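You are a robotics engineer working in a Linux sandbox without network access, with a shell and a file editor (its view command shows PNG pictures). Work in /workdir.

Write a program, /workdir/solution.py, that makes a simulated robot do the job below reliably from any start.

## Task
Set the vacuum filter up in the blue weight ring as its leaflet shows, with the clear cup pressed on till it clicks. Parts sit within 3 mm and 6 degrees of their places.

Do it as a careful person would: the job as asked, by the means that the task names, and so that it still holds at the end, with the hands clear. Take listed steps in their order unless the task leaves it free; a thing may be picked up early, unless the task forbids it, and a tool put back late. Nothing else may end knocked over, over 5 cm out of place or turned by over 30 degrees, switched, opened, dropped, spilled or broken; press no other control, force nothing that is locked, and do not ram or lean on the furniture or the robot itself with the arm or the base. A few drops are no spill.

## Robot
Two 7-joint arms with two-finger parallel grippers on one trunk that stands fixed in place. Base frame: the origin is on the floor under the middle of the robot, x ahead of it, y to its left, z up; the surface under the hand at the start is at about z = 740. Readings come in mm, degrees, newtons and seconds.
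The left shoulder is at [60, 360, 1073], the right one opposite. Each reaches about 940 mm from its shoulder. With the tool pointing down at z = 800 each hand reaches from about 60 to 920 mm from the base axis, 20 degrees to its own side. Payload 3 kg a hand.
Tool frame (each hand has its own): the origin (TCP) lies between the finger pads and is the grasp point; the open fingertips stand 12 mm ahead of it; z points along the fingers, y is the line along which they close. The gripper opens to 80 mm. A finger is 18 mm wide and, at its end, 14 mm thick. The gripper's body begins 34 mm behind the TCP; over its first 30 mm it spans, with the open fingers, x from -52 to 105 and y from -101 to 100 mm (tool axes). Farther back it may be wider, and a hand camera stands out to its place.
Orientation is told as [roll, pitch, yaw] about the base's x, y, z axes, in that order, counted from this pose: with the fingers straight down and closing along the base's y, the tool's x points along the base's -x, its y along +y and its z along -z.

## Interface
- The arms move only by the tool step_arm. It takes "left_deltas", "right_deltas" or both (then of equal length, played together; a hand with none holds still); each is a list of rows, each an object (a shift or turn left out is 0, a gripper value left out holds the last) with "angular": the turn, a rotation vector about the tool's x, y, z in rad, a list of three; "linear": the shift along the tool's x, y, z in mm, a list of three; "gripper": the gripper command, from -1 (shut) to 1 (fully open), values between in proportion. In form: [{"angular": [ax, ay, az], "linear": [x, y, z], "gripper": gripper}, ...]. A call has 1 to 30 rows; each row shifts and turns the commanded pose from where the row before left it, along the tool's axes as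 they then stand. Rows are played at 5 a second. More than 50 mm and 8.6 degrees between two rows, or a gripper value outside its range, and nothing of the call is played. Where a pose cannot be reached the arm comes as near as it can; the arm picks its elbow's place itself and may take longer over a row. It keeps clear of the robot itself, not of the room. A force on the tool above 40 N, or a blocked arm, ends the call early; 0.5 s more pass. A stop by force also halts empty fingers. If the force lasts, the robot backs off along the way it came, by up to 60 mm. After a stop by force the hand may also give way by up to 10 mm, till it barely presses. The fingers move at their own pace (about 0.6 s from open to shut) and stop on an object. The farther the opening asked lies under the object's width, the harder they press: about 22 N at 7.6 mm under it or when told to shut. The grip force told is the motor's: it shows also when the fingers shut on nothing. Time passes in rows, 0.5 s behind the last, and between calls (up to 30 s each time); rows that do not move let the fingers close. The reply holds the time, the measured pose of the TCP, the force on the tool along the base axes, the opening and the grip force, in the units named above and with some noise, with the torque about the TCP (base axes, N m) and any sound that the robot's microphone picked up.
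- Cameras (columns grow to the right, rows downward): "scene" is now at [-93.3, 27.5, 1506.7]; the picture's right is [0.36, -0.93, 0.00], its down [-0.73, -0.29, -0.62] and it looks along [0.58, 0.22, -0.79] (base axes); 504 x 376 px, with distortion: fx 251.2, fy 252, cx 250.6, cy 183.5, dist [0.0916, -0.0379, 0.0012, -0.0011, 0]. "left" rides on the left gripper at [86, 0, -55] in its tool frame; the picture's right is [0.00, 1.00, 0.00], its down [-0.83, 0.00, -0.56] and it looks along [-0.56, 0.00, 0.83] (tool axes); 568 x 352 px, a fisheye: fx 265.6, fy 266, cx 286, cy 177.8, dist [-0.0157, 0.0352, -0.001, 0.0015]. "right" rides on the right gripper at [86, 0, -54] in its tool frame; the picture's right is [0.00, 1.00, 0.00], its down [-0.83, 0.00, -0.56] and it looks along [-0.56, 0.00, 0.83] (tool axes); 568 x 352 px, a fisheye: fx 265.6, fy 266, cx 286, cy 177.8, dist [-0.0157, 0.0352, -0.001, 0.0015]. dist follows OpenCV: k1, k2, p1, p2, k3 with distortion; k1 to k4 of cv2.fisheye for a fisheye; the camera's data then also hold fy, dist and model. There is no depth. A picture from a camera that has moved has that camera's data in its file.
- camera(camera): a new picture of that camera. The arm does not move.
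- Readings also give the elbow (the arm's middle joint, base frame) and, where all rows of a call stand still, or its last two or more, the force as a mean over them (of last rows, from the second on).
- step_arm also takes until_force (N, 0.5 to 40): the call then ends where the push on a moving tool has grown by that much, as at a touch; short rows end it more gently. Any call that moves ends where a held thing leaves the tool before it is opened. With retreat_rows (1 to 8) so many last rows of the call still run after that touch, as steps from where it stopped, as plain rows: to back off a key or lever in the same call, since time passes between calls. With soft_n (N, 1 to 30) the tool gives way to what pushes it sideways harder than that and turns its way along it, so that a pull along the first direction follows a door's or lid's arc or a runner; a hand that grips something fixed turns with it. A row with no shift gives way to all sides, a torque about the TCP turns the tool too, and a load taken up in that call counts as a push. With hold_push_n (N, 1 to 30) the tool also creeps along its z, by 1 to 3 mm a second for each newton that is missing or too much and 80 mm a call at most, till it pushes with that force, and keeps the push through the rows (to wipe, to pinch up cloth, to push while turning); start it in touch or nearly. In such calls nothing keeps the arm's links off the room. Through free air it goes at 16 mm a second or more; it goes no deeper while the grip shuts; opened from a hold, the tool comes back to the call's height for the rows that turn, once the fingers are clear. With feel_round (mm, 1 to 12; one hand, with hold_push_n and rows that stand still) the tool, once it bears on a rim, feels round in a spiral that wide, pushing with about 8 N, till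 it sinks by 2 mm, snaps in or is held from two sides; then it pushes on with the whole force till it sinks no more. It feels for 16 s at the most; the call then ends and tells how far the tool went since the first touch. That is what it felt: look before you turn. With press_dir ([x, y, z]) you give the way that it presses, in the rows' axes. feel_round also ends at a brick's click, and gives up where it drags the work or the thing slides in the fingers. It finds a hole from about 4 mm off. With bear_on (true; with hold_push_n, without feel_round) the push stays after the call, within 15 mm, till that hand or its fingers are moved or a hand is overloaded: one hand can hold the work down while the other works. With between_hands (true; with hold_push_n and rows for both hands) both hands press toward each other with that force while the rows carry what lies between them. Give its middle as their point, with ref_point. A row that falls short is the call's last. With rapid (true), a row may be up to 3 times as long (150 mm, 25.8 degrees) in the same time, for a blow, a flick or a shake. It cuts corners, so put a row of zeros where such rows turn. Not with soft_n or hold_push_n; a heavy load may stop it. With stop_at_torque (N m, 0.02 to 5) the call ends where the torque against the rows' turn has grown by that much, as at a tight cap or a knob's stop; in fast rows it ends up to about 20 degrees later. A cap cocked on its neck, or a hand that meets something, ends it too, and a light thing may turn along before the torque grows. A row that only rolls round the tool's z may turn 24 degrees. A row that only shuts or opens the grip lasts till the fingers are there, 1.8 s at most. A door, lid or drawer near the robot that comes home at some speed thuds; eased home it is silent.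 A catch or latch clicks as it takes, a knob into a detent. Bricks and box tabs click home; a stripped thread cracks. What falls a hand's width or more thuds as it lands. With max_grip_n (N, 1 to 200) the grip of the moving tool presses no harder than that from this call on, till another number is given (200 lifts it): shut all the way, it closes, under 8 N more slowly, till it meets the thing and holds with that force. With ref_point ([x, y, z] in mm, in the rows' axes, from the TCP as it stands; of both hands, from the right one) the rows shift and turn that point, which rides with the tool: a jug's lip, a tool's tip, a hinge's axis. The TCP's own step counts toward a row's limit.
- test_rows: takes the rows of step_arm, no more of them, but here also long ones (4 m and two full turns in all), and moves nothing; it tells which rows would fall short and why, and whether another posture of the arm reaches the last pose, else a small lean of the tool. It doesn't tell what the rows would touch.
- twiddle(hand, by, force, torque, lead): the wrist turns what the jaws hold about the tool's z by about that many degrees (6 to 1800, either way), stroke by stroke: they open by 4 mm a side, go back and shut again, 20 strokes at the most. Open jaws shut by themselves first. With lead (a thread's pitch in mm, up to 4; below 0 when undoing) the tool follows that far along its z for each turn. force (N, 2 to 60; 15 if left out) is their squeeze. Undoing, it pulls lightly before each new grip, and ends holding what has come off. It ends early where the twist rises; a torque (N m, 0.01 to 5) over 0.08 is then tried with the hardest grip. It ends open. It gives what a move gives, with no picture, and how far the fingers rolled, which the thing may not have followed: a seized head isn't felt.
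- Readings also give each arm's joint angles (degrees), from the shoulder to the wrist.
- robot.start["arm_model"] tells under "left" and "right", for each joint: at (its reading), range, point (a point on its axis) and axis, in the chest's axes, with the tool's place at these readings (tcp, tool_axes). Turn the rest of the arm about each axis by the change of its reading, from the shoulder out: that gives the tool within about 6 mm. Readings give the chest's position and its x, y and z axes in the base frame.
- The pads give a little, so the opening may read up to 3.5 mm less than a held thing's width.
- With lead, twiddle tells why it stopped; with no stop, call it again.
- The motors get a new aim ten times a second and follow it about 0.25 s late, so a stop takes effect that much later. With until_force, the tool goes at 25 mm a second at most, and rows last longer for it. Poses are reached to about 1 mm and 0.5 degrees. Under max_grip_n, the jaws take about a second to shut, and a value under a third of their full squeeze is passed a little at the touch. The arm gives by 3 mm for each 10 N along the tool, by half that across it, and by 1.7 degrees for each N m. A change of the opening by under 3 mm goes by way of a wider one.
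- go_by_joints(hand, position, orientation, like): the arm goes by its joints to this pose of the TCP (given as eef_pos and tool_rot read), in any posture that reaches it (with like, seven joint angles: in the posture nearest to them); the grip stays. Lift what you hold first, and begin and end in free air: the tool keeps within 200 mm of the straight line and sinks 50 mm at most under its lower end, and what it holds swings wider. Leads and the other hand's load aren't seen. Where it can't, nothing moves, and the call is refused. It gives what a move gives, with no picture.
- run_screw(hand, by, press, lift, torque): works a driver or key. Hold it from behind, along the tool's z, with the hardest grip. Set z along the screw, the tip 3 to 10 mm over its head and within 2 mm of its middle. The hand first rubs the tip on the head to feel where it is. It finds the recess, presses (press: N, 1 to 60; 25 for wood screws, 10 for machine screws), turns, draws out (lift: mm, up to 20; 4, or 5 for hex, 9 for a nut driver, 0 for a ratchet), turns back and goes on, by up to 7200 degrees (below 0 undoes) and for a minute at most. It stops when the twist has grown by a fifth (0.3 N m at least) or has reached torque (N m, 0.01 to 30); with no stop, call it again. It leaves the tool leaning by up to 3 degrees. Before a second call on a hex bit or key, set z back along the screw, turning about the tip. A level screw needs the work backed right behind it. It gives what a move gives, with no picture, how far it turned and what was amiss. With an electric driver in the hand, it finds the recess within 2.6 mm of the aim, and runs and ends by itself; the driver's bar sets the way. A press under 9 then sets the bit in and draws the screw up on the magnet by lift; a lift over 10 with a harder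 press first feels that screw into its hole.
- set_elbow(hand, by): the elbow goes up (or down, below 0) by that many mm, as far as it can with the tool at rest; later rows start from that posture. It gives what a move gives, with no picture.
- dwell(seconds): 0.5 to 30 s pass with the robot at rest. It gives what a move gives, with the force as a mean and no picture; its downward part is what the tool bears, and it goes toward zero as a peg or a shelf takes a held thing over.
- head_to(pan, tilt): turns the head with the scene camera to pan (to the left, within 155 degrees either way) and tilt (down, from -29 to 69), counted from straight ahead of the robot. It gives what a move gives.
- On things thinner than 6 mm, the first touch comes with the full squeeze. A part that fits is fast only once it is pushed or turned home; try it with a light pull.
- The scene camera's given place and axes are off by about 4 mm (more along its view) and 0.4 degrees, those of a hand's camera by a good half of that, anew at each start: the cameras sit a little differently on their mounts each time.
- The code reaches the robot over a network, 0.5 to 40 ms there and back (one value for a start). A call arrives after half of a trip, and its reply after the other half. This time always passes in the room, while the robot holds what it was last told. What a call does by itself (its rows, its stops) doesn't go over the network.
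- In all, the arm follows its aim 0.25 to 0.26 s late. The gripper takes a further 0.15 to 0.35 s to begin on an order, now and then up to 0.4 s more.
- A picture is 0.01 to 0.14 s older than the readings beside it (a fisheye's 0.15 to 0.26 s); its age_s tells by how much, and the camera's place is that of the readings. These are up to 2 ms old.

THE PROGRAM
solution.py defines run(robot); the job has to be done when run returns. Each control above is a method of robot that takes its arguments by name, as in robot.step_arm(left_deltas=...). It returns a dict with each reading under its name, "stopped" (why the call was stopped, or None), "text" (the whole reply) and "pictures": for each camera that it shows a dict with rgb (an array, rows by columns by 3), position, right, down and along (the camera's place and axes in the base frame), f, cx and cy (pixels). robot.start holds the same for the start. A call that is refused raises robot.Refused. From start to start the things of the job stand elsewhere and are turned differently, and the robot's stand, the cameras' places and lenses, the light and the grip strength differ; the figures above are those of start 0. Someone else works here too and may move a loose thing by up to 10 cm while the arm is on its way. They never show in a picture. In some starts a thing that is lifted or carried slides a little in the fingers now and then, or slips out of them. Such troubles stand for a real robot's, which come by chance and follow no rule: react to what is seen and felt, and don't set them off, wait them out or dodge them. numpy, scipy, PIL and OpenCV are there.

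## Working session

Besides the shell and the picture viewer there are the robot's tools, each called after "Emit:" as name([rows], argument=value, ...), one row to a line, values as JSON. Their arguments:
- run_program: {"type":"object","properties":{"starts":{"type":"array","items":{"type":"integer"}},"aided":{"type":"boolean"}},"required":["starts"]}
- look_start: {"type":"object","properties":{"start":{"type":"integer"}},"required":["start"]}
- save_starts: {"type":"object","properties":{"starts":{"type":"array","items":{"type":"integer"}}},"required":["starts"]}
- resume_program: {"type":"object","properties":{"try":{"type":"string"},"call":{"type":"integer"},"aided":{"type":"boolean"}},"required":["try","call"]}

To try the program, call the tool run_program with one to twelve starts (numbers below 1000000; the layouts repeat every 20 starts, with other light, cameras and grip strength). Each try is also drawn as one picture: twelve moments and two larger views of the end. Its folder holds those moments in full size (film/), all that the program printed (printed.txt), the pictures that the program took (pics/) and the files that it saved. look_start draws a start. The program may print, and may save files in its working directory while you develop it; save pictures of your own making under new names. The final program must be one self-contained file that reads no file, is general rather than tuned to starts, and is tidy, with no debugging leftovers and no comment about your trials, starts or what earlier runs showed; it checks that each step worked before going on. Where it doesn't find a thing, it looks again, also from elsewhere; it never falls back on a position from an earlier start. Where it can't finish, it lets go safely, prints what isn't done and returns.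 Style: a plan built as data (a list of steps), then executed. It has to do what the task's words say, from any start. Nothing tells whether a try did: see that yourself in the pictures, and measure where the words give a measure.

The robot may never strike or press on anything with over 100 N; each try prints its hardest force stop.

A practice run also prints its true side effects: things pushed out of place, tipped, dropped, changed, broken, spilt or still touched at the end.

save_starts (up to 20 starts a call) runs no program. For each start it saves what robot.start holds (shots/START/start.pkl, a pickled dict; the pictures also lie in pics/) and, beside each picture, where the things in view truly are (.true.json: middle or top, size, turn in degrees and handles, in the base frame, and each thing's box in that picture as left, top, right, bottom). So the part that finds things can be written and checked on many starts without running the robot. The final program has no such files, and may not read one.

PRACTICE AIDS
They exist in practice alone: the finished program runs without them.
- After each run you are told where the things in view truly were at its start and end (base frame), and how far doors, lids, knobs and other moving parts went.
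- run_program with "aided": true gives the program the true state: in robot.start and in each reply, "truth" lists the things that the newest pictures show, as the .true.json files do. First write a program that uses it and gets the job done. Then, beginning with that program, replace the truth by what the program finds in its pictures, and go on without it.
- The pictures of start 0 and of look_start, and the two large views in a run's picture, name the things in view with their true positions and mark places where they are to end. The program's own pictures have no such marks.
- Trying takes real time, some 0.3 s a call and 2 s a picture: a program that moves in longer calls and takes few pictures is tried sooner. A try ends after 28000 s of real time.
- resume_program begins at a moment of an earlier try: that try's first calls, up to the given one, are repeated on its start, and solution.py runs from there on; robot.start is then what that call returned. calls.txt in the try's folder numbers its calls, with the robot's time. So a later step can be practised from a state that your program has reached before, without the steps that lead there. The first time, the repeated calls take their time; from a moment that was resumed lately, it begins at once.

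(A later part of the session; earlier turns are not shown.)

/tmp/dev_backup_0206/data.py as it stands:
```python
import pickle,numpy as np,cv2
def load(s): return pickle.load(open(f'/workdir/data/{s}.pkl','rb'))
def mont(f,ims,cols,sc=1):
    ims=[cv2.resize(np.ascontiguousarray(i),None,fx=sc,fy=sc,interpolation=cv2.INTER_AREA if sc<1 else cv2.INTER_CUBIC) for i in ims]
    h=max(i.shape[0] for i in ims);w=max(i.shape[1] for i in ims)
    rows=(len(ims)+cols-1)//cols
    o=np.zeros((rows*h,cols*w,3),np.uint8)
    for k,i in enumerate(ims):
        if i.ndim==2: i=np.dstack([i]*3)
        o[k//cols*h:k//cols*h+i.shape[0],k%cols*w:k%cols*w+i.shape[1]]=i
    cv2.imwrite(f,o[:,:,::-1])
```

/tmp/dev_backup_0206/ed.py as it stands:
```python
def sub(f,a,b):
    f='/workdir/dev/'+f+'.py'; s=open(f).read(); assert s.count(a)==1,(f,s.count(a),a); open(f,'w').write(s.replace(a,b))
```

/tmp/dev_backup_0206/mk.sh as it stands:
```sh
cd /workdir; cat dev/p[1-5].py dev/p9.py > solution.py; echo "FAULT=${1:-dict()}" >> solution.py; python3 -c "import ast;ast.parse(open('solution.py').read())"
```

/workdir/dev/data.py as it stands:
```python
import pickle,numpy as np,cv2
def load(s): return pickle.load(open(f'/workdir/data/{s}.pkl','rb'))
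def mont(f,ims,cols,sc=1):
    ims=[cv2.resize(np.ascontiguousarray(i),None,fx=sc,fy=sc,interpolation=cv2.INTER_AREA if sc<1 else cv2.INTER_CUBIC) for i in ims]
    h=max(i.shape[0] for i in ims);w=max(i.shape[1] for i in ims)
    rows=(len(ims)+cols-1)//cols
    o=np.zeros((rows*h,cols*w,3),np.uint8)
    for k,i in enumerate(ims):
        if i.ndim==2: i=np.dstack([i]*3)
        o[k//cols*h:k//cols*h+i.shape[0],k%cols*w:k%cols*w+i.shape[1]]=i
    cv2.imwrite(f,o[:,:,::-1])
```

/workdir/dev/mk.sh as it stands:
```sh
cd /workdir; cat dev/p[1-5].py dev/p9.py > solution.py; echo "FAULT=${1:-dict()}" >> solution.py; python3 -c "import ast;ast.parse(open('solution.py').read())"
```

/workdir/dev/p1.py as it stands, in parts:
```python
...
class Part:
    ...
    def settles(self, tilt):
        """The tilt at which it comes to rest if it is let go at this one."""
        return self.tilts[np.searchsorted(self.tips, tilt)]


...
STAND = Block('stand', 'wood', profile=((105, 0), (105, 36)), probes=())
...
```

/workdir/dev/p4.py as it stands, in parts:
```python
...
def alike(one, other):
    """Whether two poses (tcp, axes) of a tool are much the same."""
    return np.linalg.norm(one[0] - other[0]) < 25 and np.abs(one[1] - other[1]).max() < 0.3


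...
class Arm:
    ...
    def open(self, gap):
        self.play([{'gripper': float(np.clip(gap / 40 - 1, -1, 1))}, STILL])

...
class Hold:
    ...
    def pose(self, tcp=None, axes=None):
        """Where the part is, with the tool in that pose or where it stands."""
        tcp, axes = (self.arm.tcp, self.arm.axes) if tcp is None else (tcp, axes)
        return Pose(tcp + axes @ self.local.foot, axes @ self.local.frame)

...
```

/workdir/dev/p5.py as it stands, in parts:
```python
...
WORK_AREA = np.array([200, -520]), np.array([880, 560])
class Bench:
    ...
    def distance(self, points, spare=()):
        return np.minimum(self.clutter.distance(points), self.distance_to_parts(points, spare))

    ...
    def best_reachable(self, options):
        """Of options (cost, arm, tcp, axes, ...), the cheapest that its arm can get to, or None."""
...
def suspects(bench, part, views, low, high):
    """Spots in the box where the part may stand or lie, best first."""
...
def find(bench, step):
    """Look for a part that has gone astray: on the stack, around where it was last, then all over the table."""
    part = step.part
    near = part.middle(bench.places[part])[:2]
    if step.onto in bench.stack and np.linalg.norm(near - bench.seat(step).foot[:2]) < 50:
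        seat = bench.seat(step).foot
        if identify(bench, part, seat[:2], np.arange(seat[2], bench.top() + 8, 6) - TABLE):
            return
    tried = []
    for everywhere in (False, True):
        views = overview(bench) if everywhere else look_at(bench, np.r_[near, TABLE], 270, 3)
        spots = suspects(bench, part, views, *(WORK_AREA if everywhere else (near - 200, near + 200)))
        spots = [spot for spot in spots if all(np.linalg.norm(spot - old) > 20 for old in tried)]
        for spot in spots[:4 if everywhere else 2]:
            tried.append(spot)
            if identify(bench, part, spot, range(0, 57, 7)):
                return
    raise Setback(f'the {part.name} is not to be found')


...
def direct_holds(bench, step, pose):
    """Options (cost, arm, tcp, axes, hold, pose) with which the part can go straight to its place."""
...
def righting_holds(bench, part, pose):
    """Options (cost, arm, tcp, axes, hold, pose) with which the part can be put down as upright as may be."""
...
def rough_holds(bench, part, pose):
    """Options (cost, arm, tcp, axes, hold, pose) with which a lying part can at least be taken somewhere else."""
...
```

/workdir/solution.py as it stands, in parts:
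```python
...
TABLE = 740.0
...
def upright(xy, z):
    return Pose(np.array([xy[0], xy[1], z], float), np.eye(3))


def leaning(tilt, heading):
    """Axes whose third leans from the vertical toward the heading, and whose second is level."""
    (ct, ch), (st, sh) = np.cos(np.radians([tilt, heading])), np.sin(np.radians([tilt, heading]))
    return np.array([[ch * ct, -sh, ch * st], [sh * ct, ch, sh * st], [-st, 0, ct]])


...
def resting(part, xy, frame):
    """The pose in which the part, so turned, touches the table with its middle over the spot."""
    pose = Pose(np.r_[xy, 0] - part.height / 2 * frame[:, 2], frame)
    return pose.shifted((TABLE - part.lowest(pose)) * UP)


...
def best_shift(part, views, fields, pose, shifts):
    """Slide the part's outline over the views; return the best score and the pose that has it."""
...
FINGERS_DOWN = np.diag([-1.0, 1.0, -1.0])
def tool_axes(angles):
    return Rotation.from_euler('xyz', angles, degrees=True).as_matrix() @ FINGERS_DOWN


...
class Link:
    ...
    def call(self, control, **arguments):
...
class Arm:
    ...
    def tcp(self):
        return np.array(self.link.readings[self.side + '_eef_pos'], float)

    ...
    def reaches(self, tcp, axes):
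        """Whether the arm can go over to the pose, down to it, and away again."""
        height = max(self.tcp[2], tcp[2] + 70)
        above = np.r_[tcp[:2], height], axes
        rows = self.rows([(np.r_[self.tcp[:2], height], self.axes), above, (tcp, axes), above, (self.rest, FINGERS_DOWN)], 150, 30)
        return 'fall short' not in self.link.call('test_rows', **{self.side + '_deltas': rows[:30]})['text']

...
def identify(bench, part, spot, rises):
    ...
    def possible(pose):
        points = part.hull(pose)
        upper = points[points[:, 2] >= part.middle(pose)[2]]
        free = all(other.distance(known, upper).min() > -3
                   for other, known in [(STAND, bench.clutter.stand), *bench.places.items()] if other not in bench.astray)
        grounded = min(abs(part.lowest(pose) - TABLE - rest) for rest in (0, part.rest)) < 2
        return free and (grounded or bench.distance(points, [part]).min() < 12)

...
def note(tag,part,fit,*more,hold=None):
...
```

```bash
cd /workdir/dev; sed -n 371,722p p5.py; cat p9.py; cat sum.sh ed.py
```

```text
            options.append((rest + abs(pose.tilt - rest) / 2 + drop, pose))
    return sorted(options, key=lambda option: option[0])


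def direct_holds(bench, step, pose):
    """Options (cost, arm, tcp, axes, hold, pose) with which the part can go straight to its place."""
    part, options = step.part, []
    most = 20 if part.flat else 60
    for lean, arm in product(sorted(range(-most, most + 1, 10), key=abs), bench.arms):
        penalty = (6 * lean / most) ** 2 / (1 + pose.tilt / 10)
        for ahead, hold in ways_to_hold(arm, part, part.grips[0], lean):
            if penalty + ahead < min((option[0] for option in options), default=np.inf) + 2:
                takes = ways_to_take(bench, hold, pose)
                after = min(option[0] for option in ways_to_seat(bench, step, hold, 30)) if takes else np.inf
                options += [(cost + ahead + penalty + after, arm, tcp, axes, hold, spun)
                            for cost, tcp, axes, spun in takes if after < 60]
    return options


def righting_holds(bench, part, pose):
    """Options (cost, arm, tcp, axes, hold, pose) with which the part can be put down as upright as may be."""
    options, leans = [], range(-90, 90, 5) if part.flat else range(-180, 180, 10)
    for lean, arm, band in product(leans, bench.arms, part.grips):
        for ahead, hold in ways_to_hold(arm, part, band, lean):
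            takes = ways_to_take(bench, hold, pose)
            for after, _ in ways_to_release(hold)[:1] if takes else ():
                options += [(cost + ahead + after, arm, tcp, axes, hold, spun) for cost, tcp, axes, spun in takes]
    return options


def rough_holds(bench, part, pose):
    """Options (cost, arm, tcp, axes, hold, pose) with which a lying part can at least be taken somewhere else."""
    options, middle = [], part.middle(pose)
    for arm, pitch, yaw in product(bench.arms, (-20, -10, 0, 15, 30), range(0, 360, 15)) if pose.tilt > 20 else ():
        axes = tool_axes([0, pitch, yaw])
        across = (part.hull(pose) - middle) @ axes[:, 1]
        tcp = np.r_[middle[:2], max(middle[2], TABLE + 17)] + (across.min() + across.max()) / 2 * axes[:, 1]
        hold = Hold(arm, part, np.ptp(across), Pose((pose.foot - tcp) @ axes, axes.T @ pose.frame), rough=True)
        cost = bench.strain(arm, tcp, axes, hold.opening, [(part, pose)]) if hold.width < 68 else np.inf
        if cost < MOST_STRAIN:
            options.append((cost + pose.tilt + 30, arm, tcp, axes, hold, pose))
    return options


def choose_hold(bench, step):
    """The best hold on the part, and the part's pose as that hold counts it; or None."""
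    part, pose = step.part, step.part.plain(bench.places[step.part])
    fallen = part.settles(pose.tilt) != part.tilts[0]
    option = bench.best_reachable([option for option in direct_holds(bench, step, pose) if option[0] < 30 or not fallen])
    DIRECT = option is not None
    option = option or bench.best_reachable(righting_holds(bench, part, pose) + rough_holds(bench, part, pose))
    if option: note('grasp', part, None, 'direct_holds' if DIRECT else 'rough_holds' if option[4].rough else 'righting_holds', option[1].side, 'cost %.1f' % option[0], tool_angles(option[3]).round(), 'lean %.0f' % angle_between(option[4].local.axis, -UP), round(option[4].width, 1))
    return option and option[4:]


def take(bench, hold, pose):
    """Come down over the part, measure it twice on the way, grip it and lift it."""
    part = hold.part
    arm, views = hold.arm, []
    tcp, axes = hold.tool(pose)
    bench.reached_for.append((tcp, axes))
    bench.astray.add(part)
    clear = part.hull(pose)[:, 2].max() + 8 - arm.fingers(tcp, axes, 0)[:, 2].min()
    bench.travel(arm, tcp + (clear + 45) * UP, axes)
    for rise in (clear + 45, clear):
        arm.descend(hold.tool(pose)[0] + rise * UP, axes, within=2)
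        views.append(arm.look())
        fit = refit(part, views[-1:], pose, bench.others(part))
        note('look', part, fit)
        if fit.points > 40 and fit.support < part.sure:
            raise Setback(f'the {part.name} is no longer where it was')
        fit = refit(part, views, pose, bench.others(part))
        pose = Pose(fit.pose.foot, pose.frame if pose.tilt < 0.01 else fit.pose.frame)
    tcp, axes = hold.tool(pose)
    arm.open(hold.opening)
    arm.move(tcp + clear * UP, axes, 20, within=0.8)
    arm.descend(tcp, axes, within=0.6)
    arm.close()
    hold.set_pose(pose)
    if hold.rough:
        hold.width = max(arm.gap, 10)
    else:
        hold.local.foot[1] = 0
    if not hold.is_firm():
        note('gap', part, None, arm.gap)
        raise Setback(f'the fingers did not get hold of the {part.name}')
    bench.hold = hold
    bench.astray.remove(part)
    del bench.places[part]
    arm.move(arm.tcp + (20 + part.stem) * UP, axes, 12)


def measure_hold(bench, view, trust):
    """See how the part sits in the fingers: it may have slid down, shifted or turned.

    With trust, a slide is preferred unless the picture clearly shows more.
    """
    hold = bench.hold
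    if not hold.is_firm():
        raise Setback(f'the {hold.part.name} has slipped')
    pose, others, (x, y, z) = hold.pose(), bench.others(hold.part), hold.arm.axes.T
    slid = fit_pose(hold.part, [view], pose.shifted(-3 * UP), [3.5 * UP], others=others)
    free = fit_pose(hold.part, [view], slid.pose, [x, 0.7 * y, 2 * z], [4 * y, 1.5 * x], hold.arm.tcp, others)
    moved = np.linalg.norm((free.pose.foot - slid.pose.foot)[:2]) > 1.5 or angle_between(free.pose.axis, pose.axis) > 3
    fit = free if not trust or (moved and free.support > slid.support + 0.1) else slid
    note('slid', hold.part, slid, 'by', slid.pose.foot - pose.foot, hold=pose)
    note('free', hold.part, free, 'by', free.pose.foot - slid.pose.foot, 'USED' * (fit is free))
    if fit.support > hold.part.sure:
        hold.set_pose(fit.pose)


def let_go(bench):
    """Open the hand and lift it clear; the part counts as astray till it has been seen."""
    hold, bench.hold = bench.hold, None
    bench.lose(hold.part, hold.pose())
    hold.arm.open(hold.opening)
    hold.arm.move(hold.arm.tcp + 55 * UP, step=15)


def set_aside(bench):
    """Put the held part down on a free spot, as upright as the hand allows."""
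    hold, options = bench.hold, []
    for (crowding, spot), (cost, pose) in product(bench.free_spots(hold.arm), ways_to_release(hold)[:12]):
        for heading in range(0, 360, 20):
            spin = leaning(0, heading)
            tool = hold.tool(Pose(spin @ pose.foot + [*spot, 0], spin @ pose.frame))
            strain = bench.strain(hold.arm, *tool, hold.opening) + bench.staleness(*tool)
            options.append((crowding + cost + strain, hold.arm, *tool))
    option = bench.best_reachable(options)
    if option is None:
        raise Setback(f'there is no room to put the {hold.part.name} down')
    _, arm, tcp, axes = option
    note('aside', hold.part, None, tcp, 'tilt %.0f' % hold.pose(tcp, axes).tilt, tool_angles(axes).round(), option[0])
    bench.travel(arm, tcp + 25 * UP, axes)
    arm.feel(tcp - 2 * UP, axes, 3)
    let_go(bench)


def make_room(bench, part):
    """Put the nearest of the loose parts that stand around this one somewhere else."""
    middle = part.middle(bench.places[part])
    gaps = {other: np.linalg.norm(other.middle(pose) - middle) - other.radius for other, pose in bench.places.items()
            if other not in [part] + bench.stack + bench.moved_aside and other.lowest(pose) < TABLE + 3}
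    for other in sorted((other for other in gaps if gaps[other] < 110), key=gaps.get):
        option = bench.best_reachable(righting_holds(bench, other, other.plain(bench.places[other])))
        if option:
            note('aside', other, None, 'to make room', option[0])
            bench.astray.add(part)
            bench.moved_aside.append(other)
            take(bench, *option[4:])
            set_aside(bench)
            return
    raise Setback(f'no hand gets at the {part.name}')


def seating_pose(bench, step, axes):
    """The tool's pose, near those axes, with the held part upright in its place.

    The fingers do not fit into the base, so a plate is let go with the fingertips on the base's rim.
    """
    hold, seat = bench.hold, bench.seat(step).foot
    axis = axes @ hold.local.axis
    axes = turn(angle_between(axis, UP) * unit(np.cross(axis, UP))) @ axes
    toward_ring = np.clip(bench.places[RING].foot - seat, -0.5, 0.5) * [1, 1, 0]
    tcp = seat + toward_ring - axes @ hold.local.foot
    if step.part.flat:
        tcp[2] += max(0, bench.places[BASE].at(BASE.height)[2] - hold.arm.fingers(tcp, axes, hold.width)[:, 2].min())
    return tcp, axes


def lower_into_place(bench, step, axes, trust, nudge):
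    """Line the part up over its seat, nudged along the line of sight, and feel it down; return whether it went in."""
    part, arm = step.part, bench.hold.arm
    entry = 0 if part.flat else bench.top() - bench.seat(step).foot[2]
    tcp, axes = seating_pose(bench, step, axes)
    bench.travel(arm, tcp + (entry + 22) * UP, axes)
    view = arm.look()
    measure_hold(bench, view, trust)
    fit = fit_pose(step.onto, [view], bench.places[step.onto], sideways(1.5), others=bench.others(step.onto))
    note('target', step.onto, fit)
    if fit.points > 40:
        if fit.support < 0.75 * step.onto.sure:
            raise Setback(f'the {step.onto.name} is no longer where it was')
        bench.places[step.onto] = fit.pose
    tcp, axes = seating_pose(bench, step, axes)
    tcp += nudge * np.cross(axes[:, 1], UP)
    arm.move(tcp + (entry + 4) * UP, axes, 10, within=0.5)
    touched = entry > 12 and arm.feel(tcp + 5 * UP, axes, step.push, 4)
    if entry > 12 and not touched:
        arm.move(tcp + 5 * UP, axes, within=0.5)
    touched = touched or arm.feel(tcp - 6 * UP, axes, step.push, 3)
    if step.clicks and not bench.link.clicks:
        touched |= arm.feel(arm.tcp - 8 * UP, axes, 15, 2)
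    note('down', part, None, 'off', arm.tcp - tcp, touched, 'clicks', bench.link.clicks, 'force', bench.link.readings[arm.side + '_ft_force'])
    if step.clicks and bench.link.clicks:
        return True
    if touched and arm.tcp[2] - tcp[2] > 2.5 and not part.flat:
        measure_hold(bench, arm.look(), trust)
        tcp, axes = seating_pose(bench, step, axes)
    return touched and arm.tcp[2] - tcp[2] < 2.5


def accept(bench, step, views):
    """Check that the part sits right, from more sides if the views leave a doubt, and count it as done."""
    if not ((views and check_seated(bench, step, views))
            or check_seated(bench, step, look_at(bench, bench.seat(step).foot, step.part.height + 70, 2))):
        raise Setback(f'the {step.part.name} does not sit right')
    bench.astray.discard(step.part)
    bench.stack.append(step.part)


def set_in_place(bench, step):
    """Bring the held part to its seat, let go and check; if the hold does not allow that, put it down for a new one."""
    arm = bench.hold.arm
    option = bench.best_reachable([(cost + (angle_between(axes[:, 1], arm.axes[:, 1]) / 100) ** 2, arm, tcp, axes)
                                   for cost, arm, tcp, axes in ways_to_seat(bench, step, bench.hold) if cost < 80])
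    if option is None or bench.hold.failures > 1:
        set_aside(bench)
        return
    if step.clicks:
        bench.link.clicks = 0
    for trust, nudge in ((True, 0), (False, 0), (False, 1.7), (False, -1.7)):
        if lower_into_place(bench, step, option[3], trust, nudge):
            let_go(bench)
            accept(bench, step, [arm.look()])
            return
        arm.move(arm.tcp + 20 * UP, step=10)
    bench.hold.failures += 1
    raise Setback(f'the {step.part.name} does not go into its place')


def centre_plate(bench, step):
    """Sweep a plate that rests on the base's rim into the recess, closing the fingers just over the rim, both ways."""
    plate, rim = step.part, bench.places[BASE].at(BASE.height)
    off, tcp = plate.middle(bench.places[plate]) - rim, rim + (Arm.FINGERTIP + 2) * UP
    close = [(BASE, bench.places[BASE]), (plate, bench.seat(step))]
    bench.astray.add(plate)
    for quarter in (90, 0):
        frames = [tool_axes([0, 0, heading_of(off) + quarter + half]) for half in (0, 180)]
        option = bench.best_reachable([(bench.strain(arm, tcp, axes, 80, close), arm, tcp, axes)
                                       for arm in bench.arms for axes in frames])
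        note('centre', plate, None, off, option and option[0])
        if option:
            _, arm, _, axes = option
            bench.travel(arm, tcp + 25 * UP, axes)
            arm.open(80)
            arm.descend(tcp, axes, within=0.5)
            arm.play([{'gripper': gap / 40 - 1} for gap in np.linspace(75, 2 * plate.radius + 0.5, 8)] + [STILL] * 2)
            arm.open(80)
            arm.move(tcp + 45 * UP, axes, 15)
    accept(bench, step, [])


def regroup(bench):
    """After a setback: note what has slipped, lift the hands clear and see what still stands."""
    if bench.hold and not bench.hold.is_firm():
        part, pose = bench.hold.part, bench.hold.pose()
        bench.lose(part, resting(part, part.middle(pose)[:2], pose.frame))
        bench.hold = None
    for arm in bench.arms:
        if arm.tcp[2] < SAFE_HEIGHT - 20:
            if not bench.holds(arm):
                arm.open(arm.gap + 16)
            arm.play(arm.rows([(arm.tcp + 60 * UP, arm.axes)], 15))
        if not bench.holds(arm):
            arm.open(80)
    if bench.surveyed:
        check_stack(bench)


# -------------------------------------------------------------------------------------- the plan

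@dataclass(frozen=True)
class Step:
    part: Part
    onto: Part
    seat: float             # height of the part's foot over the foot of the part that it goes onto
    push: float             # force with which it is set down
    clicks: bool = False
    covered: bool = False   # hidden by the next part, and safe as long as the one under it is


PLAN = (
    Step(FLASK, onto=RING, seat=8, push=5),
    Step(BUNG, onto=FLASK, seat=90, push=6),
    Step(BASE, onto=BUNG, seat=-7, push=6),
    Step(SIEVE, onto=BASE, seat=53, push=3, covered=True),
    Step(DISC, onto=BASE, seat=57, push=3),
    Step(CUP, onto=BASE, seat=51, push=12, clicks=True),
    Step(LID, onto=CUP, seat=61, push=4),
)
SPARE_ROUNDS = 24
REPEATS = 3


def advance(bench):
    """Do what the first open step of the plan needs next."""
    step = PLAN[len(bench.stack) - 1]
    part = step.part
    if bench.hold and bench.hold.part is not part:
        set_aside(bench)
    if part in bench.astray:
        find(bench, step)
    pose, seat = bench.places.get(part), bench.seat(step).foot
    if pose and is_seated(bench, step, pose) and (bench.link.clicks or not step.clicks):
        bench.places[part] = upright(pose.foot, seat[2])
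        bench.stack.append(part)
        return
    for later in PLAN:
        if later.part in bench.astray:
            find(bench, later)
    if bench.hold:
        set_in_place(bench, step)
    elif part.flat and np.linalg.norm(part.middle(pose) - seat) < part.radius:
        centre_plate(bench, step)
    elif chosen := choose_hold(bench, step):
        take(bench, *chosen)
        set_in_place(bench, step)
    else:
        make_room(bench, part)


def run(robot):
    bench, setbacks = Bench(robot), []
    for _ in range(len(PLAN) + SPARE_ROUNDS):
        try:
            if setbacks:
                regroup(bench)
            if not bench.surveyed:
                survey(bench)
            advance(bench)
            setbacks = []
        except Setback as setback:
            print('Setback:', setback)
            note('setback', None, None, setback)
            setbacks.append(str(setback))
        if len(bench.stack) > len(PLAN) or any(setbacks.count(text) >= REPEATS for text in setbacks):
            break
    for arm in bench.arms:
        try:
            if bench.holds(arm):
                set_aside(bench)
            bench.withdraw(arm)
        except Setback as setback:
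            print('Setback:', setback)
    undone = [step.part.name for step in PLAN if step.part not in bench.stack]
    if undone:
        print('Not in place:', ', '.join(undone))
    elif not bench.link.clicks:
        print('All parts are in place and the cup was pressed on, but no click was heard.')
    else:
        print('The vacuum filter is set up.')


# ---- development harness
import pickle, traceback, zlib
np.set_printoptions(precision=1, suppress=True, linewidth=200)
TN={'flask weight ring':RING,'side-arm flask':FLASK,'rubber bung':BUNG,'funnel base':BASE,'sieve plate':SIEVE,'filter disc':DISC,'funnel cup':CUP,'funnel lid':LID}
DEV=dict(truth={},log=[],calls=0,t=0,notes=[],count=None,done=set(),bench=None,rng=None)
NF=[]
def out(*a): NF.append(' '.join(str(x) for x in a))
class Spy:
    def __init__(s,robot): s._r=robot; s.start=robot.start; s.Refused=robot.Refused
    def __getattr__(s,name):
        f=getattr(s._r,name)
        def g(**k):
            b=DEV['bench']; r=None
            if name=='step_arm' and DEV['count'] is not None and b.hold and 'until_force' not in k:
                key=b.hold.arm.side+'_deltas'; rows=k.get(key,[])
                for i,row in enumerate(rows):
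                    DEV['count']-=np.linalg.norm(row.get('linear',[0,0,0]))
                    if DEV['count']<0:
                        DEV['count']=None
                        if i: f(**{key:rows[:i]})
                        r=f(**{key:[dict(row,gripper=min(1,(b.hold.width+16)/40-1))]+[STILL]*4}); out('   INJECT drop',b.hold.part.name,r.get(b.hold.arm.side+'_eef_pos'),[l for l in r['text'].split('\n') if 'heard' in l])
                        r=dict(f(**{key:[{'gripper':-1},STILL]}),stopped='the held thing left the tool'); break
            if r is None: r=f(**k)
            DEV['calls']+=1; DEV['t']=r.get('time_s',DEV['t'])
            t=r.get('truth')
            if t is not None and name=='camera':
                t=t.get('things',t) if isinstance(t,dict) else t
                DEV['all']=t; DEV['truth']={TN[q['name']]:q for q in t if q['name'] in TN}
            if name=='go_by_joints': out('   [call %d] go_by_joints'%DEV['calls'],k['hand'],b.link.readings[k['hand']+'_eef_pos'],b.link.readings[k['hand']+'_joint angles'],'->',r[k['hand']+'_joint angles'])
            hd=[l for l in r.get('text','').split('\n') if 'heard' in l]
            if hd or (r.get('stopped') and 'as much as was asked' not in str(r['stopped'])): out('   [call %d t %.0f]'%(DEV['calls'],DEV['t']),hd,str(r.get('stopped'))[:70],r.get('left_eef_pos'),r.get('right_eef_pos'))
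            return r
        return g
_look=Arm.look
def look(s):
    v=_look(s); DEV['log'].append(dict(tag='',hand=s.side,pic=dict(v.lens),pos=v.tcp,rot=s.link.readings[s.side+'_tool_rot'],gap=v.gap,truth=DEV.get('all',[]),error=s.camera.error.copy(),table=s.camera.table_rgb,call=DEV['calls'],notes=[],places={p.name:(q.foot,q.frame) for p,q in DEV['bench'].places.items()})); return v
Arm.look=look
_init=Bench.__init__
def init(s,robot): DEV['bench']=s; _init(s,robot)
Bench.__init__=init
_close=Arm.close
def close(s):
    _close(s); b=DEV['bench']; part=PLAN[len(b.stack)-1].part; rng=DEV['rng']; DEV['count']=None
    if part not in DEV['done'] and rng.random()<FAULT.get('drop',{}).get(part.name,0):
        DEV['done'].add(part); near=np.linalg.norm(s.tcp[:2]-b.places[RING].foot[:2]); rise=max(0,b.top()+30+(s.tcp[2]-b.places[part].foot[2])-s.tcp[2])
        lo,hi=FAULT.get('where',(0,1)); DEV['count']=10+rng.uniform(lo,hi)*(near+rise)
Arm.close=close
_let_go=let_go
def let_go(bench):
    h=bench.hold; rng=DEV['rng']; DEV['count']=None
    if FAULT.get('offset') and h.part.name in FAULT['offset'] and ('off',h.part) not in DEV['done']:
        DEV['done'].add(('off',h.part)); d=rng.uniform(*FAULT['offset'][h.part.name]); a=rng.uniform(0,6.28); t=h.arm.tcp+[d*np.cos(a),d*np.sin(a),0]
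        h.arm.move(h.arm.tcp+2*UP); h.arm.move(t+2*UP,within=.4); h.arm.feel(t-3*UP,h.arm.axes,3)
        out('   INJECT offset',h.part.name,(h.pose().foot-bench.places[BASE].foot),'tool',(h.pose().foot-bench.places[BASE].foot)@h.arm.axes)
    _let_go(bench)
def note(tag,part,fit,*more,hold=None):
    o='%4d v%-3d %-8s %-11s'%(DEV['calls'],len(DEV['log'])-1,tag,part.name if part else '')
    t=DEV['truth'].get(part)
    if fit is not None:
        o+=' sup %.2f/%d foot %s tilt %.1f'%(fit.support,fit.points,fit.pose.foot,fit.pose.tilt)
        if t:
            c=np.array(t['centre'],float)
            if part is FLASK: a=np.radians(t['yaw']); c[:2]-=2.5*np.array([np.cos(a),np.sin(a)])
            o+=' err %s ttilt %s'%(fit.pose.at(part.height/2)-c,t['tilt'])
            if hold is not None: o+=' holderr %s'%(hold.at(part.height/2)-c)
            if tag=='placed': o+=' true %s'%c
        if DEV['log']: DEV['log'][-1]['notes'].append((tag,part.name,fit.pose.foot,fit.pose.frame,None if hold is None else (hold.foot,hold.frame)))
    out(o,*more)
_run=run
def run(robot):
    DEV['rng']=np.random.default_rng(zlib.crc32(robot.start['pictures']['scene']['rgb'].tobytes())+FAULT.get('seed',0))
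    try: _run(Spy(robot))
    except Exception: out(traceback.format_exc()); print(traceback.format_exc().splitlines()[-1][:150])
    open('notes.txt','w').write('\n'.join(NF)+'\n')
    pickle.dump(DEV['log'],open('log.pkl','wb'))
for d in "$@"; do echo "== $d"; grep -E 'INJECT|held thing|setback|identify|aside|centre|gap  |righting|rough|lean [1-9][0-9]|thud|crash|Error|File' $d/notes.txt | cut -c1-${W:-170} | head -${N:-30}; done
def sub(f,a,b):
    f='/workdir/dev/'+f+'.py'; s=open(f).read(); assert s.count(a)==1,(f,s.count(a),a); open(f,'w').write(s.replace(a,b))
```

```bash
cd /workdir; ls runs | tail -5; cat dev/lv.py | head -40; cat dev/vt.py | head -30; cut -c1-190 runs/034_*104*/notes.txt | tail -22
```

```text
033_start3
034_start104
034_start105
034_start110
034_start112
import sys,pickle; sys.path.insert(0,'/workdir/dev')
from vt import *
def logviews(run,cal=True):
    L=pickle.load(open(f'/workdir/runs/{run}/log.pkl','rb')); cams={'left':Camera(),'right':Camera()}; V=[]
    for l in L:
        c=cams[l['hand']]
        v=View(c,l['pic'],np.array(l['pos']),rpy(*l['rot']),l['gap']); v.T=tr(l); v.hand=l['hand']; v.notes=l['notes']; v.truth=l['truth']; v.call=l['call']; v.tag=l['tag']; v.hold=l.get('hold'); V.append(v)
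        if cal: c.error=l['error']
    return V
import sys; sys.path.insert(0,'/workdir/dev')
from data import *
exec(open('/workdir/dev/p1.py').read())
import os
for _p in '23': exec(open(f'/workdir/dev/p{_p}.py').read())
np.set_printoptions(precision=2,suppress=True,linewidth=200)
def rpy(r,p,y): return Rotation.from_euler('xyz',[r,p,y],degrees=True).as_matrix()@np.diag([-1.,1.,-1.])
TN={'flask weight ring':RING,'side-arm flask':FLASK,'rubber bung':BUNG,'funnel base':BASE,'sieve plate':SIEVE,'filter disc':DISC,'funnel cup':CUP,'funnel lid':LID}
def tr(l):
    o={}
    for t in l['truth']:
        if t['name'] in TN:
            c=np.array(t['centre'][:2])
            if TN[t['name']] is FLASK: a=np.radians(t['yaw']); c=c-2.5*np.array([np.cos(a),np.sin(a)])
            o[TN[t['name']]]=c
    return o
def views(s):
    L=load(s); cams={'left':Camera(),'right':Camera()}; V=[]
    for l in L[:-1]:
        v=View(cams[l['hand']],l['pic'],np.array(l['pos']),rpy(*l['rot']),l['gap']); v.tag=l['tag']; v.T=tr(l); v.hand=l['hand']; V.append(v)
    return V
def cal(V):
    C=[v for v in V if v.tag=='cal']
    g=likely_places(RING,C,TABLE,C[0].T[RING]-40,C[0].T[RING]+40)[0][1]
    return calibrate(C[0].camera,C,upright(g,TABLE))
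def draw(v,part,pose,half=None,sc=5,others=(),gain=1.0,dots=True):
    P,T=edge_points(part,pose,v,others); uv=v.project(pose.place(P))
    c=(uv.max(0)+uv.min(0))/2 if len(uv) else v.project(pose.foot); half=half or (np.ptp(uv,axis=0).max()/2+8 if len(uv) else 40)
    sc=200/half
    g=np.stack(np.meshgrid(np.arange(400)/sc-half,np.arange(400)/sc-half),-1)
 423 v67  identify filter disc sup 0.38/353 foot [219.2 -77.  760.8] tilt 64.5 err [-138.1  -62.9    6.1] ttilt 42 at [222.5 -85. ] share 0.00
 423 v67  setback              the filter disc is not to be found
   [call 434] go_by_joints left [327.1, 80.5, 1101.1] [154.7, 60.5, -125.4, 139.9, 45.3, 86.9, -104.6] -> [-5.5, -37.8, -16.4, 151.3, -10.9, 65.9, -13.9]
 439 v69  ring     weight ring sup 0.89/298 foot [316.   45.8 740. ] tilt 0.0 err [-0.  -0.2 -0.4] ttilt 0
 439 v69  placed   sieve       sup 0.91/193 foot [316.9  46.2 884.2] tilt 5.8 err [1.1 0.3 0.1] ttilt 0 true [316.  46. 886.] off [ 1.7 -0.4  0.2]
 439 v69  placed   funnel base sup 0.77/438 foot [316.2  46.3 831.4] tilt 0.4 err [-0.   0.3  0.2] ttilt 0 true [316.  46. 861.] off [0.3 1.4 0.4]
 467 v75  identify filter disc sup 0.22/406 foot [ 436.8 -113.2  790. ] tilt 0.0 err [ 76.8 -99.2  37. ] ttilt 42 at [ 432.8 -116.8] share 0.29
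 485 v78  identify filter disc sup 0.95/202 foot [358.5 -12.6 754.6] tilt 42.5 err [-0.4 -0.3  0.8] ttilt 42 at [362.8 -16.8] share 0.17
 525 v87  identify filter disc sup 0.37/269 foot [333.9 538.7 750.6] tilt 31.1 err [-24.5 552.4  -2.8] ttilt 42 at [332.5 507.5] share 0.00
 539 v90  identify filter disc sup 0.33/337 foot [404.3 504.9 748.7] tilt 27.6 err [ 44.7 520.2  -4.6] ttilt 42 at [385.  477.5] share 0.00
 557 v93  identify filter disc sup 0.43/295 foot [216.7 194.3 762.3] tilt 72.8 err [-140.5  208.3    7.2] ttilt 42 at [205.  172.5] share 0.00
   [call 572] go_by_joints left [421.8, 506.6, 1097.9] [-78.5, -45.1, 47.3, 141.6, 32.5, 75.0, 97.2] -> [-5.7, -38.0, -16.3, 151.4, -10.8, 65.8, -14.2]
 577 v96  identify filter disc sup 0.30/352 foot [391.7 554.1 757.3] tilt 20.1 err [ 32.4 568.8   4.1] ttilt 42 at [385. 530.] share 0.01
 577 v96  setback              the filter disc is not to be found
 590 v98  ring     weight ring sup 0.90/298 foot [316.1  45.8 740. ] tilt 0.0 err [ 0.1 -0.2 -0.4] ttilt 0
 590 v98  placed   sieve       sup 0.86/157 foot [316.2  45.8 884.2] tilt 1.9 err [ 0.2 -0.2  0. ] ttilt 0 true [316.  46. 886.] off [ 0.3 -0.5  0.2]
 618 v104 identify filter disc sup 0.40/340 foot [ 442.5 -127.8  780.1] tilt 22.6 err [  81.9 -114.7   26.9] ttilt 42 at [ 432.8 -116.8] share 0.23
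 630 v107 identify filter disc sup 0.34/295 foot [ 508.7 -124.3  775.8] tilt 18.3 err [ 149.1 -111.2   22.7] ttilt 42 at [ 502.8 -109.3] share 0.18
 669 v116 identify filter disc sup 0.98/217 foot [358.1 -12.8 755.3] tilt 41.3 err [-0.8 -0.5  1.6] ttilt 42 at [360.  -12.5] share 0.17
   [call 671] go_by_joints right [345.7, 25.4, 1099.5] [-9.0, -25.0, 56.2, 128.1, 22.4, 67.7, 106.5] -> [-11.1, -37.2, -11.4, 151.7, -7.6, 65.2, -17.1]
 682 v119 identify filter disc sup 0.67/195 foot [225.6 490.4 761.7] tilt 105.7 err [-137.3  504.4    4.9] ttilt 42 at [205. 505.] share 0.00
 682 v119 setback              the filter disc is not to be found
```

```bash
cd /workdir/dev; mkdir -p v4; cp p[1-59].py v4/; cat > x.py <<'E'
from ed import sub
sub('p5',"""    if fit.support < part.proof[0] or share < part.proof[1]:
        return False
""","""    if fit.support < part.proof[0] or share < part.proof[1] * (0.3 if fit.support > PLAIN_OUTLINE else 1):
        return False
""")
sub('p5',"""MOST_STRAIN = 130
""","""MOST_STRAIN = 130
PLAIN_OUTLINE = 0.85  # with this share of its outline showing, a part is known also in the shade
""")
sub('p5',"""            if room < 0.5 or near < least:
""","""            if room < 0.5 or near < least or STAND.distance(self.clutter.stand, points).min() < radius:
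""")
sub('p5',"return 10 * sum(alike(","return 25 * sum(alike(")
sub('p5',"""    fallen = part.settles(pose.tilt) != part.tilts[0]
    option = bench.best_reachable([option for option in direct_holds(bench, step, pose) if option[0] < 30 or not fallen])
    DIRECT = option is not None
    option = option or bench.best_reachable(righting_holds(bench, part, pose) + rough_holds(bench, part, pose))
""","""    fallen = part.settles(pose.tilt) != part.tilts[0]
    direct = direct_holds(bench, step, pose)
    option = bench.best_reachable([option for option in direct if option[0] < (30 if fallen else 70)])
    DIRECT = option is not None
    option = option or bench.best_reachable(direct + righting_holds(bench, part, pose) + rough_holds(bench, part, pose))
""")
sub('p1',"probes=((22, 3),), grips=((1.8, 43),), rest=50)","probes=((22, 3),), grips=((1.8, 43),), rest=50, sure=0.45)")
E
python3 x.py; cd ..; grep -h ' grasp ' runs/03[0-4]_*/notes.txt | awk '{for(i=1;i<=NF;i++) if($i=="cost") print $4,$5,$(i+1)}' | sort -k3 -n -r | head -20; cut -c1-190 runs/034_*110*/notes.txt | tail -32
```

```text
filter disc 146.8
sieve direct_holds 144.4
sieve direct_holds 134.3
sieve direct_holds 124.4
sieve direct_holds 92.5
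sieve direct_holds 80.3
sieve direct_holds 75.1
sieve direct_holds 73.7
flask righting_holds 68.7
sieve direct_holds 64.6
sieve direct_holds 55.7
filter disc 52.1
filter disc 43.5
sieve direct_holds 42.0
filter disc 41.2
bung direct_holds 39.4
filter disc 36.5
sieve direct_holds 33.9
sieve direct_holds 30.4
sieve direct_holds 29.9
 155 v24  free     funnel base sup 0.80/267 foot [574.2 -48.6 883.6] tilt 0.4 err [-0.8  0.2  0.4] ttilt 0 by [-0.   0.3 -0.2] 
 155 v24  target   bung        sup 0.98/117 foot [569.7 -48.8 838. ] tilt 0.0 err [-0.3  0.2  0.5] ttilt 0
 165 v24  down     funnel base off [0.1 0.5 0.5] True clicks 0 force [0.1, -0.9, -0.2]
 169 v25  placed   funnel base sup 0.80/336 foot [570.2 -47.7 830.6] tilt 0.3 err [-1.   0.1 -0.6] ttilt 0 true [571. -48. 861.] off [ 0.3  0.9 -0.4]
 173 v25  grasp    sieve       direct_holds left cost 4.5 [  -0.   -0. -130.] lean 0 43
 177 v26  look     sieve       sup 0.94/146 foot [ 462.4 -195.5  790. ] tilt 0.0 err [ 0.4  0.5 -0.2] ttilt 0
 180 v27  look     sieve       sup 0.97/143 foot [ 462.2 -195.9  790. ] tilt 0.0 err [ 0.2  0.1 -0.2] ttilt 0
   INJECT drop sieve [513.5, -135.4, 924.5] ['heard: thud']
   [call 191 t 291] [] the held thing left the tool [513.5, -135.5, 924.5] [379.9, -500.9, 1081.0]
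 191 v27  setback              the left hand has lost what it held
 204 v29  ring     weight ring sup 0.92/299 foot [570.1 -48.2 740. ] tilt 0.0 err [ 0.1  0.8 -0.4] ttilt 0
 204 v29  placed   funnel base sup 0.76/540 foot [570.4 -47.5 831.2] tilt 0.3 err [-0.7  0.5  0. ] ttilt 0 true [571. -48. 861.] off [0.5 1.3 0.2]
 236 v35  identify sieve       sup 0.94/261 foot [ 522.8 -124.   740. ] tilt 0.0 err [-0.2  1.  -0.1] ttilt 0 at [ 523.5 -125.6] share 0.78
 240 v35  grasp    sieve       direct_holds left cost 124.4 [ -0. -20.  30.] lean 20 43
 244 v36  look     sieve       sup 0.82/146 foot [ 522.6 -124.4  740. ] tilt 0.0 err [-0.4  0.6 -0.1] ttilt 0
 248 v37  look     sieve       sup 0.93/149 foot [ 523.  -124.2  740. ] tilt 0.0 err [ 0.   0.8 -0.1] ttilt 0
 250 v37  setback              the left hand has met something
 263 v39  ring     weight ring sup 0.92/295 foot [570.4 -48.3 740. ] tilt 0.0 err [ 0.4  0.7 -0.4] ttilt 0
 263 v39  placed   funnel base sup 0.79/537 foot [570.8 -47.5 831.3] tilt 0.5 err [-0.4  0.3  0.1] ttilt 0 true [571. -48. 861.] off [0.9 1.1 0.3]
 295 v45  identify sieve       sup 0.92/265 foot [ 522.8 -124.1  740. ] tilt 0.0 err [-0.2  0.9 -0.1] ttilt 0 at [ 522.8 -124. ] share 0.79
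 299 v45  grasp    sieve       direct_holds left cost 134.3 [ -0. -20.  30.] lean 20 43
 304 v46  look     sieve       sup 0.83/146 foot [ 522.5 -124.3  740. ] tilt 0.0 err [-0.5  0.7 -0.1] ttilt 0
 307 v47  look     sieve       sup 0.91/149 foot [ 523.3 -123.9  740. ] tilt 0.0 err [ 0.3  1.1 -0.1] ttilt 0
 309 v47  setback              the left hand has met something
 322 v49  ring     weight ring sup 0.93/299 foot [570.8 -48.3 740. ] tilt 0.0 err [ 0.8  0.7 -0.4] ttilt 0
 322 v49  placed   funnel base sup 0.69/531 foot [571.2 -47.7 831.2] tilt 0.4 err [ 0.   0.2 -0. ] ttilt 0 true [571. -48. 861.] off [1.3 1.  0.2]
 354 v55  identify sieve       sup 0.91/263 foot [ 522.7 -124.   740. ] tilt 0.0 err [-0.3  1.  -0.1] ttilt 0 at [ 522.8 -124.1] share 0.77
   [call 359] go_by_joints left [380.7, 497.8, 1100.3] [-143.4, 58.1, 133.2, 146.2, -38.7, 83.4, 12.3] -> [-23.7, -36.4, 0.0, 151.7, 0.2, 64.7, -23.8]
 360 v55  grasp    sieve       direct_holds left cost 144.4 [ -0. -20.  30.] lean 20 43
 365 v56  look     sieve       sup 0.79/146 foot [ 522.6 -124.3  740. ] tilt 0.0 err [-0.4  0.7 -0.1] ttilt 0
 369 v57  look     sieve       sup 0.84/149 foot [ 523.  -123.9  740. ] tilt 0.0 err [-0.   1.1 -0.1] ttilt 0
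 372 v57  setback              the left hand has met something
```

```bash
cd /workdir/dev; cat > x.py <<'E'
from ed import sub
import re
sub('p5',"""        spots = suspects(bench, part, views, *(WORK_AREA if everywhere else (near - 200, near + 200)))
        spots = [spot for spot in spots if all(np.linalg.norm(spot - old) > 20 for old in tried)]
""","""        box = WORK_AREA if everywhere else (near - 200, near + 200)
        spots = [spot for spot in (suspects(bench, part, views, *box) if views else ())
                 if all(np.linalg.norm(spot - old) > 20 for old in tried)]
""")
s=open('p5.py').read()
a=s.index('# -------------------------------------------------------------------------------------- the plan')
b=s.index('SPARE_ROUNDS = 24')
plan=s[a:b]
s=s[:a]+'# ------------------------------------------------------------------------- carrying the plan out\n\n'+s[b:]
open('p5.py','w').write(s)
plan=plan.replace('PLAN = (','PLAN = [').replace('push=4),\n)','push=4),\n]')
sub('p1','''@dataclass
class Pose:''',plan+'''

# -------------------------------------------------------------------------------------- geometry

@dataclass
class Pose:''')
E
python3 x.py; awk 'length>120 && !/note\(/ {print FILENAME":"FNR": "$0}' p[1-5].py; grep -n '^# ---' p[1-5].py | awk '{print length($0), $0}' | cut -c1-130
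```

```text
p2.py:187:     """The best possible fit near the spot, with the part lying in any way on the table or about one of the rises higher."""
p2.py:192:         guesses = [best_shift(part, views, fields, resting(part, spot, leaning(tilt, heading)), shifts) for tilt in tilts
p3.py:21:         self.distances = self.STEP * (ndimage.distance_transform_edt(free) + ~free - ndimage.distance_transform_edt(~free))
p4.py:130:         return [(np.r_[self.shoulder[:2] + distance * leaning(0, heading)[:2, 0], z], tool_axes([roll, pitch, twist + heading]))
p4.py:131:                 for heading, distance, z, roll, pitch, twist in np.linspace(*ends, int(max(length / step, angle / swing)) + 2)]
p4.py:146:         rows = self.rows([(np.r_[self.tcp[:2], height], self.axes), above, (tcp, axes), above, (self.rest, FINGERS_DOWN)], 150, 30)
p4.py:152:             stopped = self.link.call('step_arm', **{self.side + '_deltas': rows[first:first + 30]}, **options)['stopped']
p5.py:75:             near = min([points[:, 2].min() - TABLE - radius] + [part.distance(pose, points).min() for part, pose in close])
p5.py:250:                    for other, known in [(STAND, bench.clutter.stand), *bench.places.items()] if other not in bench.astray)
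p5.py:340:         if part.distance(upright((0, 0), 0), fingers).min() > 1.2 and (all(over_side_arm > 5) or all(over_side_arm < -5)):
105 p1.py:20:# ------------------------------------------------------------------------------------ the parts
107 p1.py:131:# -------------------------------------------------------------------------------------- the plan
107 p1.py:154:# -------------------------------------------------------------------------------------- geometry
106 p1.py:213:# --------------------------------------------------------------------------------- the pictures
105 p2.py:3:# --------------------------------------------------------------------------- fitting the outline
107 p3.py:3:# ------------------------------------------------------------------------------ what is in the way
104 p4.py:3:# ------------------------------------------------------------------------------------- the arms
104 p5.py:3:# ------------------------------------------------------------------------------------ the bench
107 p5.py:149:# --------------------------------------------------------------------------------------- looking
107 p5.py:327:# -------------------------------------------------------------------------------------- handling
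107 p5.py:644:# ------------------------------------------------------------------------- carrying the plan out
```

```bash
cd /workdir/dev; cat > x.py <<'E'
from ed import sub
sub('p2','''    """The best possible fit near the spot, with the part lying in any way on the table or about one of the rises higher."""''',
'''    """The best possible fit near the spot, with the part lying in any way on the table or about a rise higher."""''')
sub('p2','''        guesses = [best_shift(part, views, fields, resting(part, spot, leaning(tilt, heading)), shifts) for tilt in tilts
''','''        guesses = [best_shift(part, views, fields, resting(part, spot, leaning(tilt, heading)), shifts)
                   for tilt in tilts
''')
sub('p3','''        self.distances = self.STEP * (ndimage.distance_transform_edt(free) + ~free - ndimage.distance_transform_edt(~free))
''','''        outside, inside = ndimage.distance_transform_edt(free), ndimage.distance_transform_edt(~free)
        self.distances = self.STEP * (outside - np.maximum(inside - 1, 0))
''')
sub('p4','''        return [(np.r_[self.shoulder[:2] + distance * leaning(0, heading)[:2, 0], z], tool_axes([roll, pitch, twist + heading]))
                for heading, distance, z, roll, pitch, twist in np.linspace(*ends, int(max(length / step, angle / swing)) + 2)]
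''','''        count = int(max(length / step, angle / swing)) + 2
        return [(np.r_[self.shoulder[:2] + distance * leaning(0, heading)[:2, 0], z],
                 tool_axes([roll, pitch, twist + heading]))
                for heading, distance, z, roll, pitch, twist in np.linspace(*ends, count)]
''')
sub('p4','''        above = np.r_[tcp[:2], height], axes
        rows = self.rows([(np.r_[self.tcp[:2], height], self.axes), above, (tcp, axes), above, (self.rest, FINGERS_DOWN)], 150, 30)
''','''        raised, above = (np.r_[self.tcp[:2], height], self.axes), (np.r_[tcp[:2], height], axes)
        rows = self.rows([raised, above, (tcp, axes), above, (self.rest, FINGERS_DOWN)], 150, 30)
''')
sub('p4','''            stopped = self.link.call('step_arm', **{self.side + '_deltas': rows[first:first + 30]}, **options)['stopped']
''','''            deltas = {self.side + '_deltas': rows[first:first + 30]}
            stopped = self.link.call('step_arm', **deltas, **options)['stopped']
''')
sub('p5','''            near = min([points[:, 2].min() - TABLE - radius] + [part.distance(pose, points).min() for part, pose in close])
''','''            near = min([points[:, 2].min() - TABLE - radius]
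                       + [part.distance(pose, points).min() for part, pose in close])
''')
sub('p5','''        free = all(other.distance(known, upper).min() > -3
                   for other, known in [(STAND, bench.clutter.stand), *bench.places.items()] if other not in bench.astray)
''','''        things = [(STAND, bench.clutter.stand), *bench.places.items()]
        free = all(other.distance(known, upper).min() > -3 for other, known in things if other not in bench.astray)
''')
sub('p5','''        if part.distance(upright((0, 0), 0), fingers).min() > 1.2 and (all(over_side_arm > 5) or all(over_side_arm < -5)):
''','''        clear_of_side_arm = all(over_side_arm > 5) or all(over_side_arm < -5)
        if clear_of_side_arm and part.distance(upright((0, 0), 0), fingers).min() > 1.2:
''')
E
python3 x.py
cat > fin.py <<'E'
import re,ast
s=''.join(open(f'/workdir/dev/p{i}.py').read() for i in range(1,6))
s=''.join(l for l in s.splitlines(True) if not re.match(r'\s*(note\(|if option: note\(|DIRECT = )',l))
assert 'note(' not in s and 'DIRECT' not in s
ast.parse(s); open('/workdir/solution.py','w').write(s); print(len(s.splitlines()),'lines; longest',max(map(len,s.splitlines())))
E
python3 fin.py; python3 -m pyflakes ../solution.py 2>&1 | head; sh mk.sh; tail -2 ../solution.py; grep -n "Not in place" -B3 -A8 ../solution.py | head -5
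```

```text
1553 lines; longest 120
python3.13: No module named pyflakes
    pickle.dump(DEV['log'],open('log.pkl','wb'))
FAULT=dict()
1563-            print('Setback:', setback)
1564-    undone = [step.part.name for step in PLAN if step.part not in bench.stack]
1565-    if undone:
1566:        print('Not in place:', ', '.join(undone))
1567-    elif not bench.link.clicks:
```

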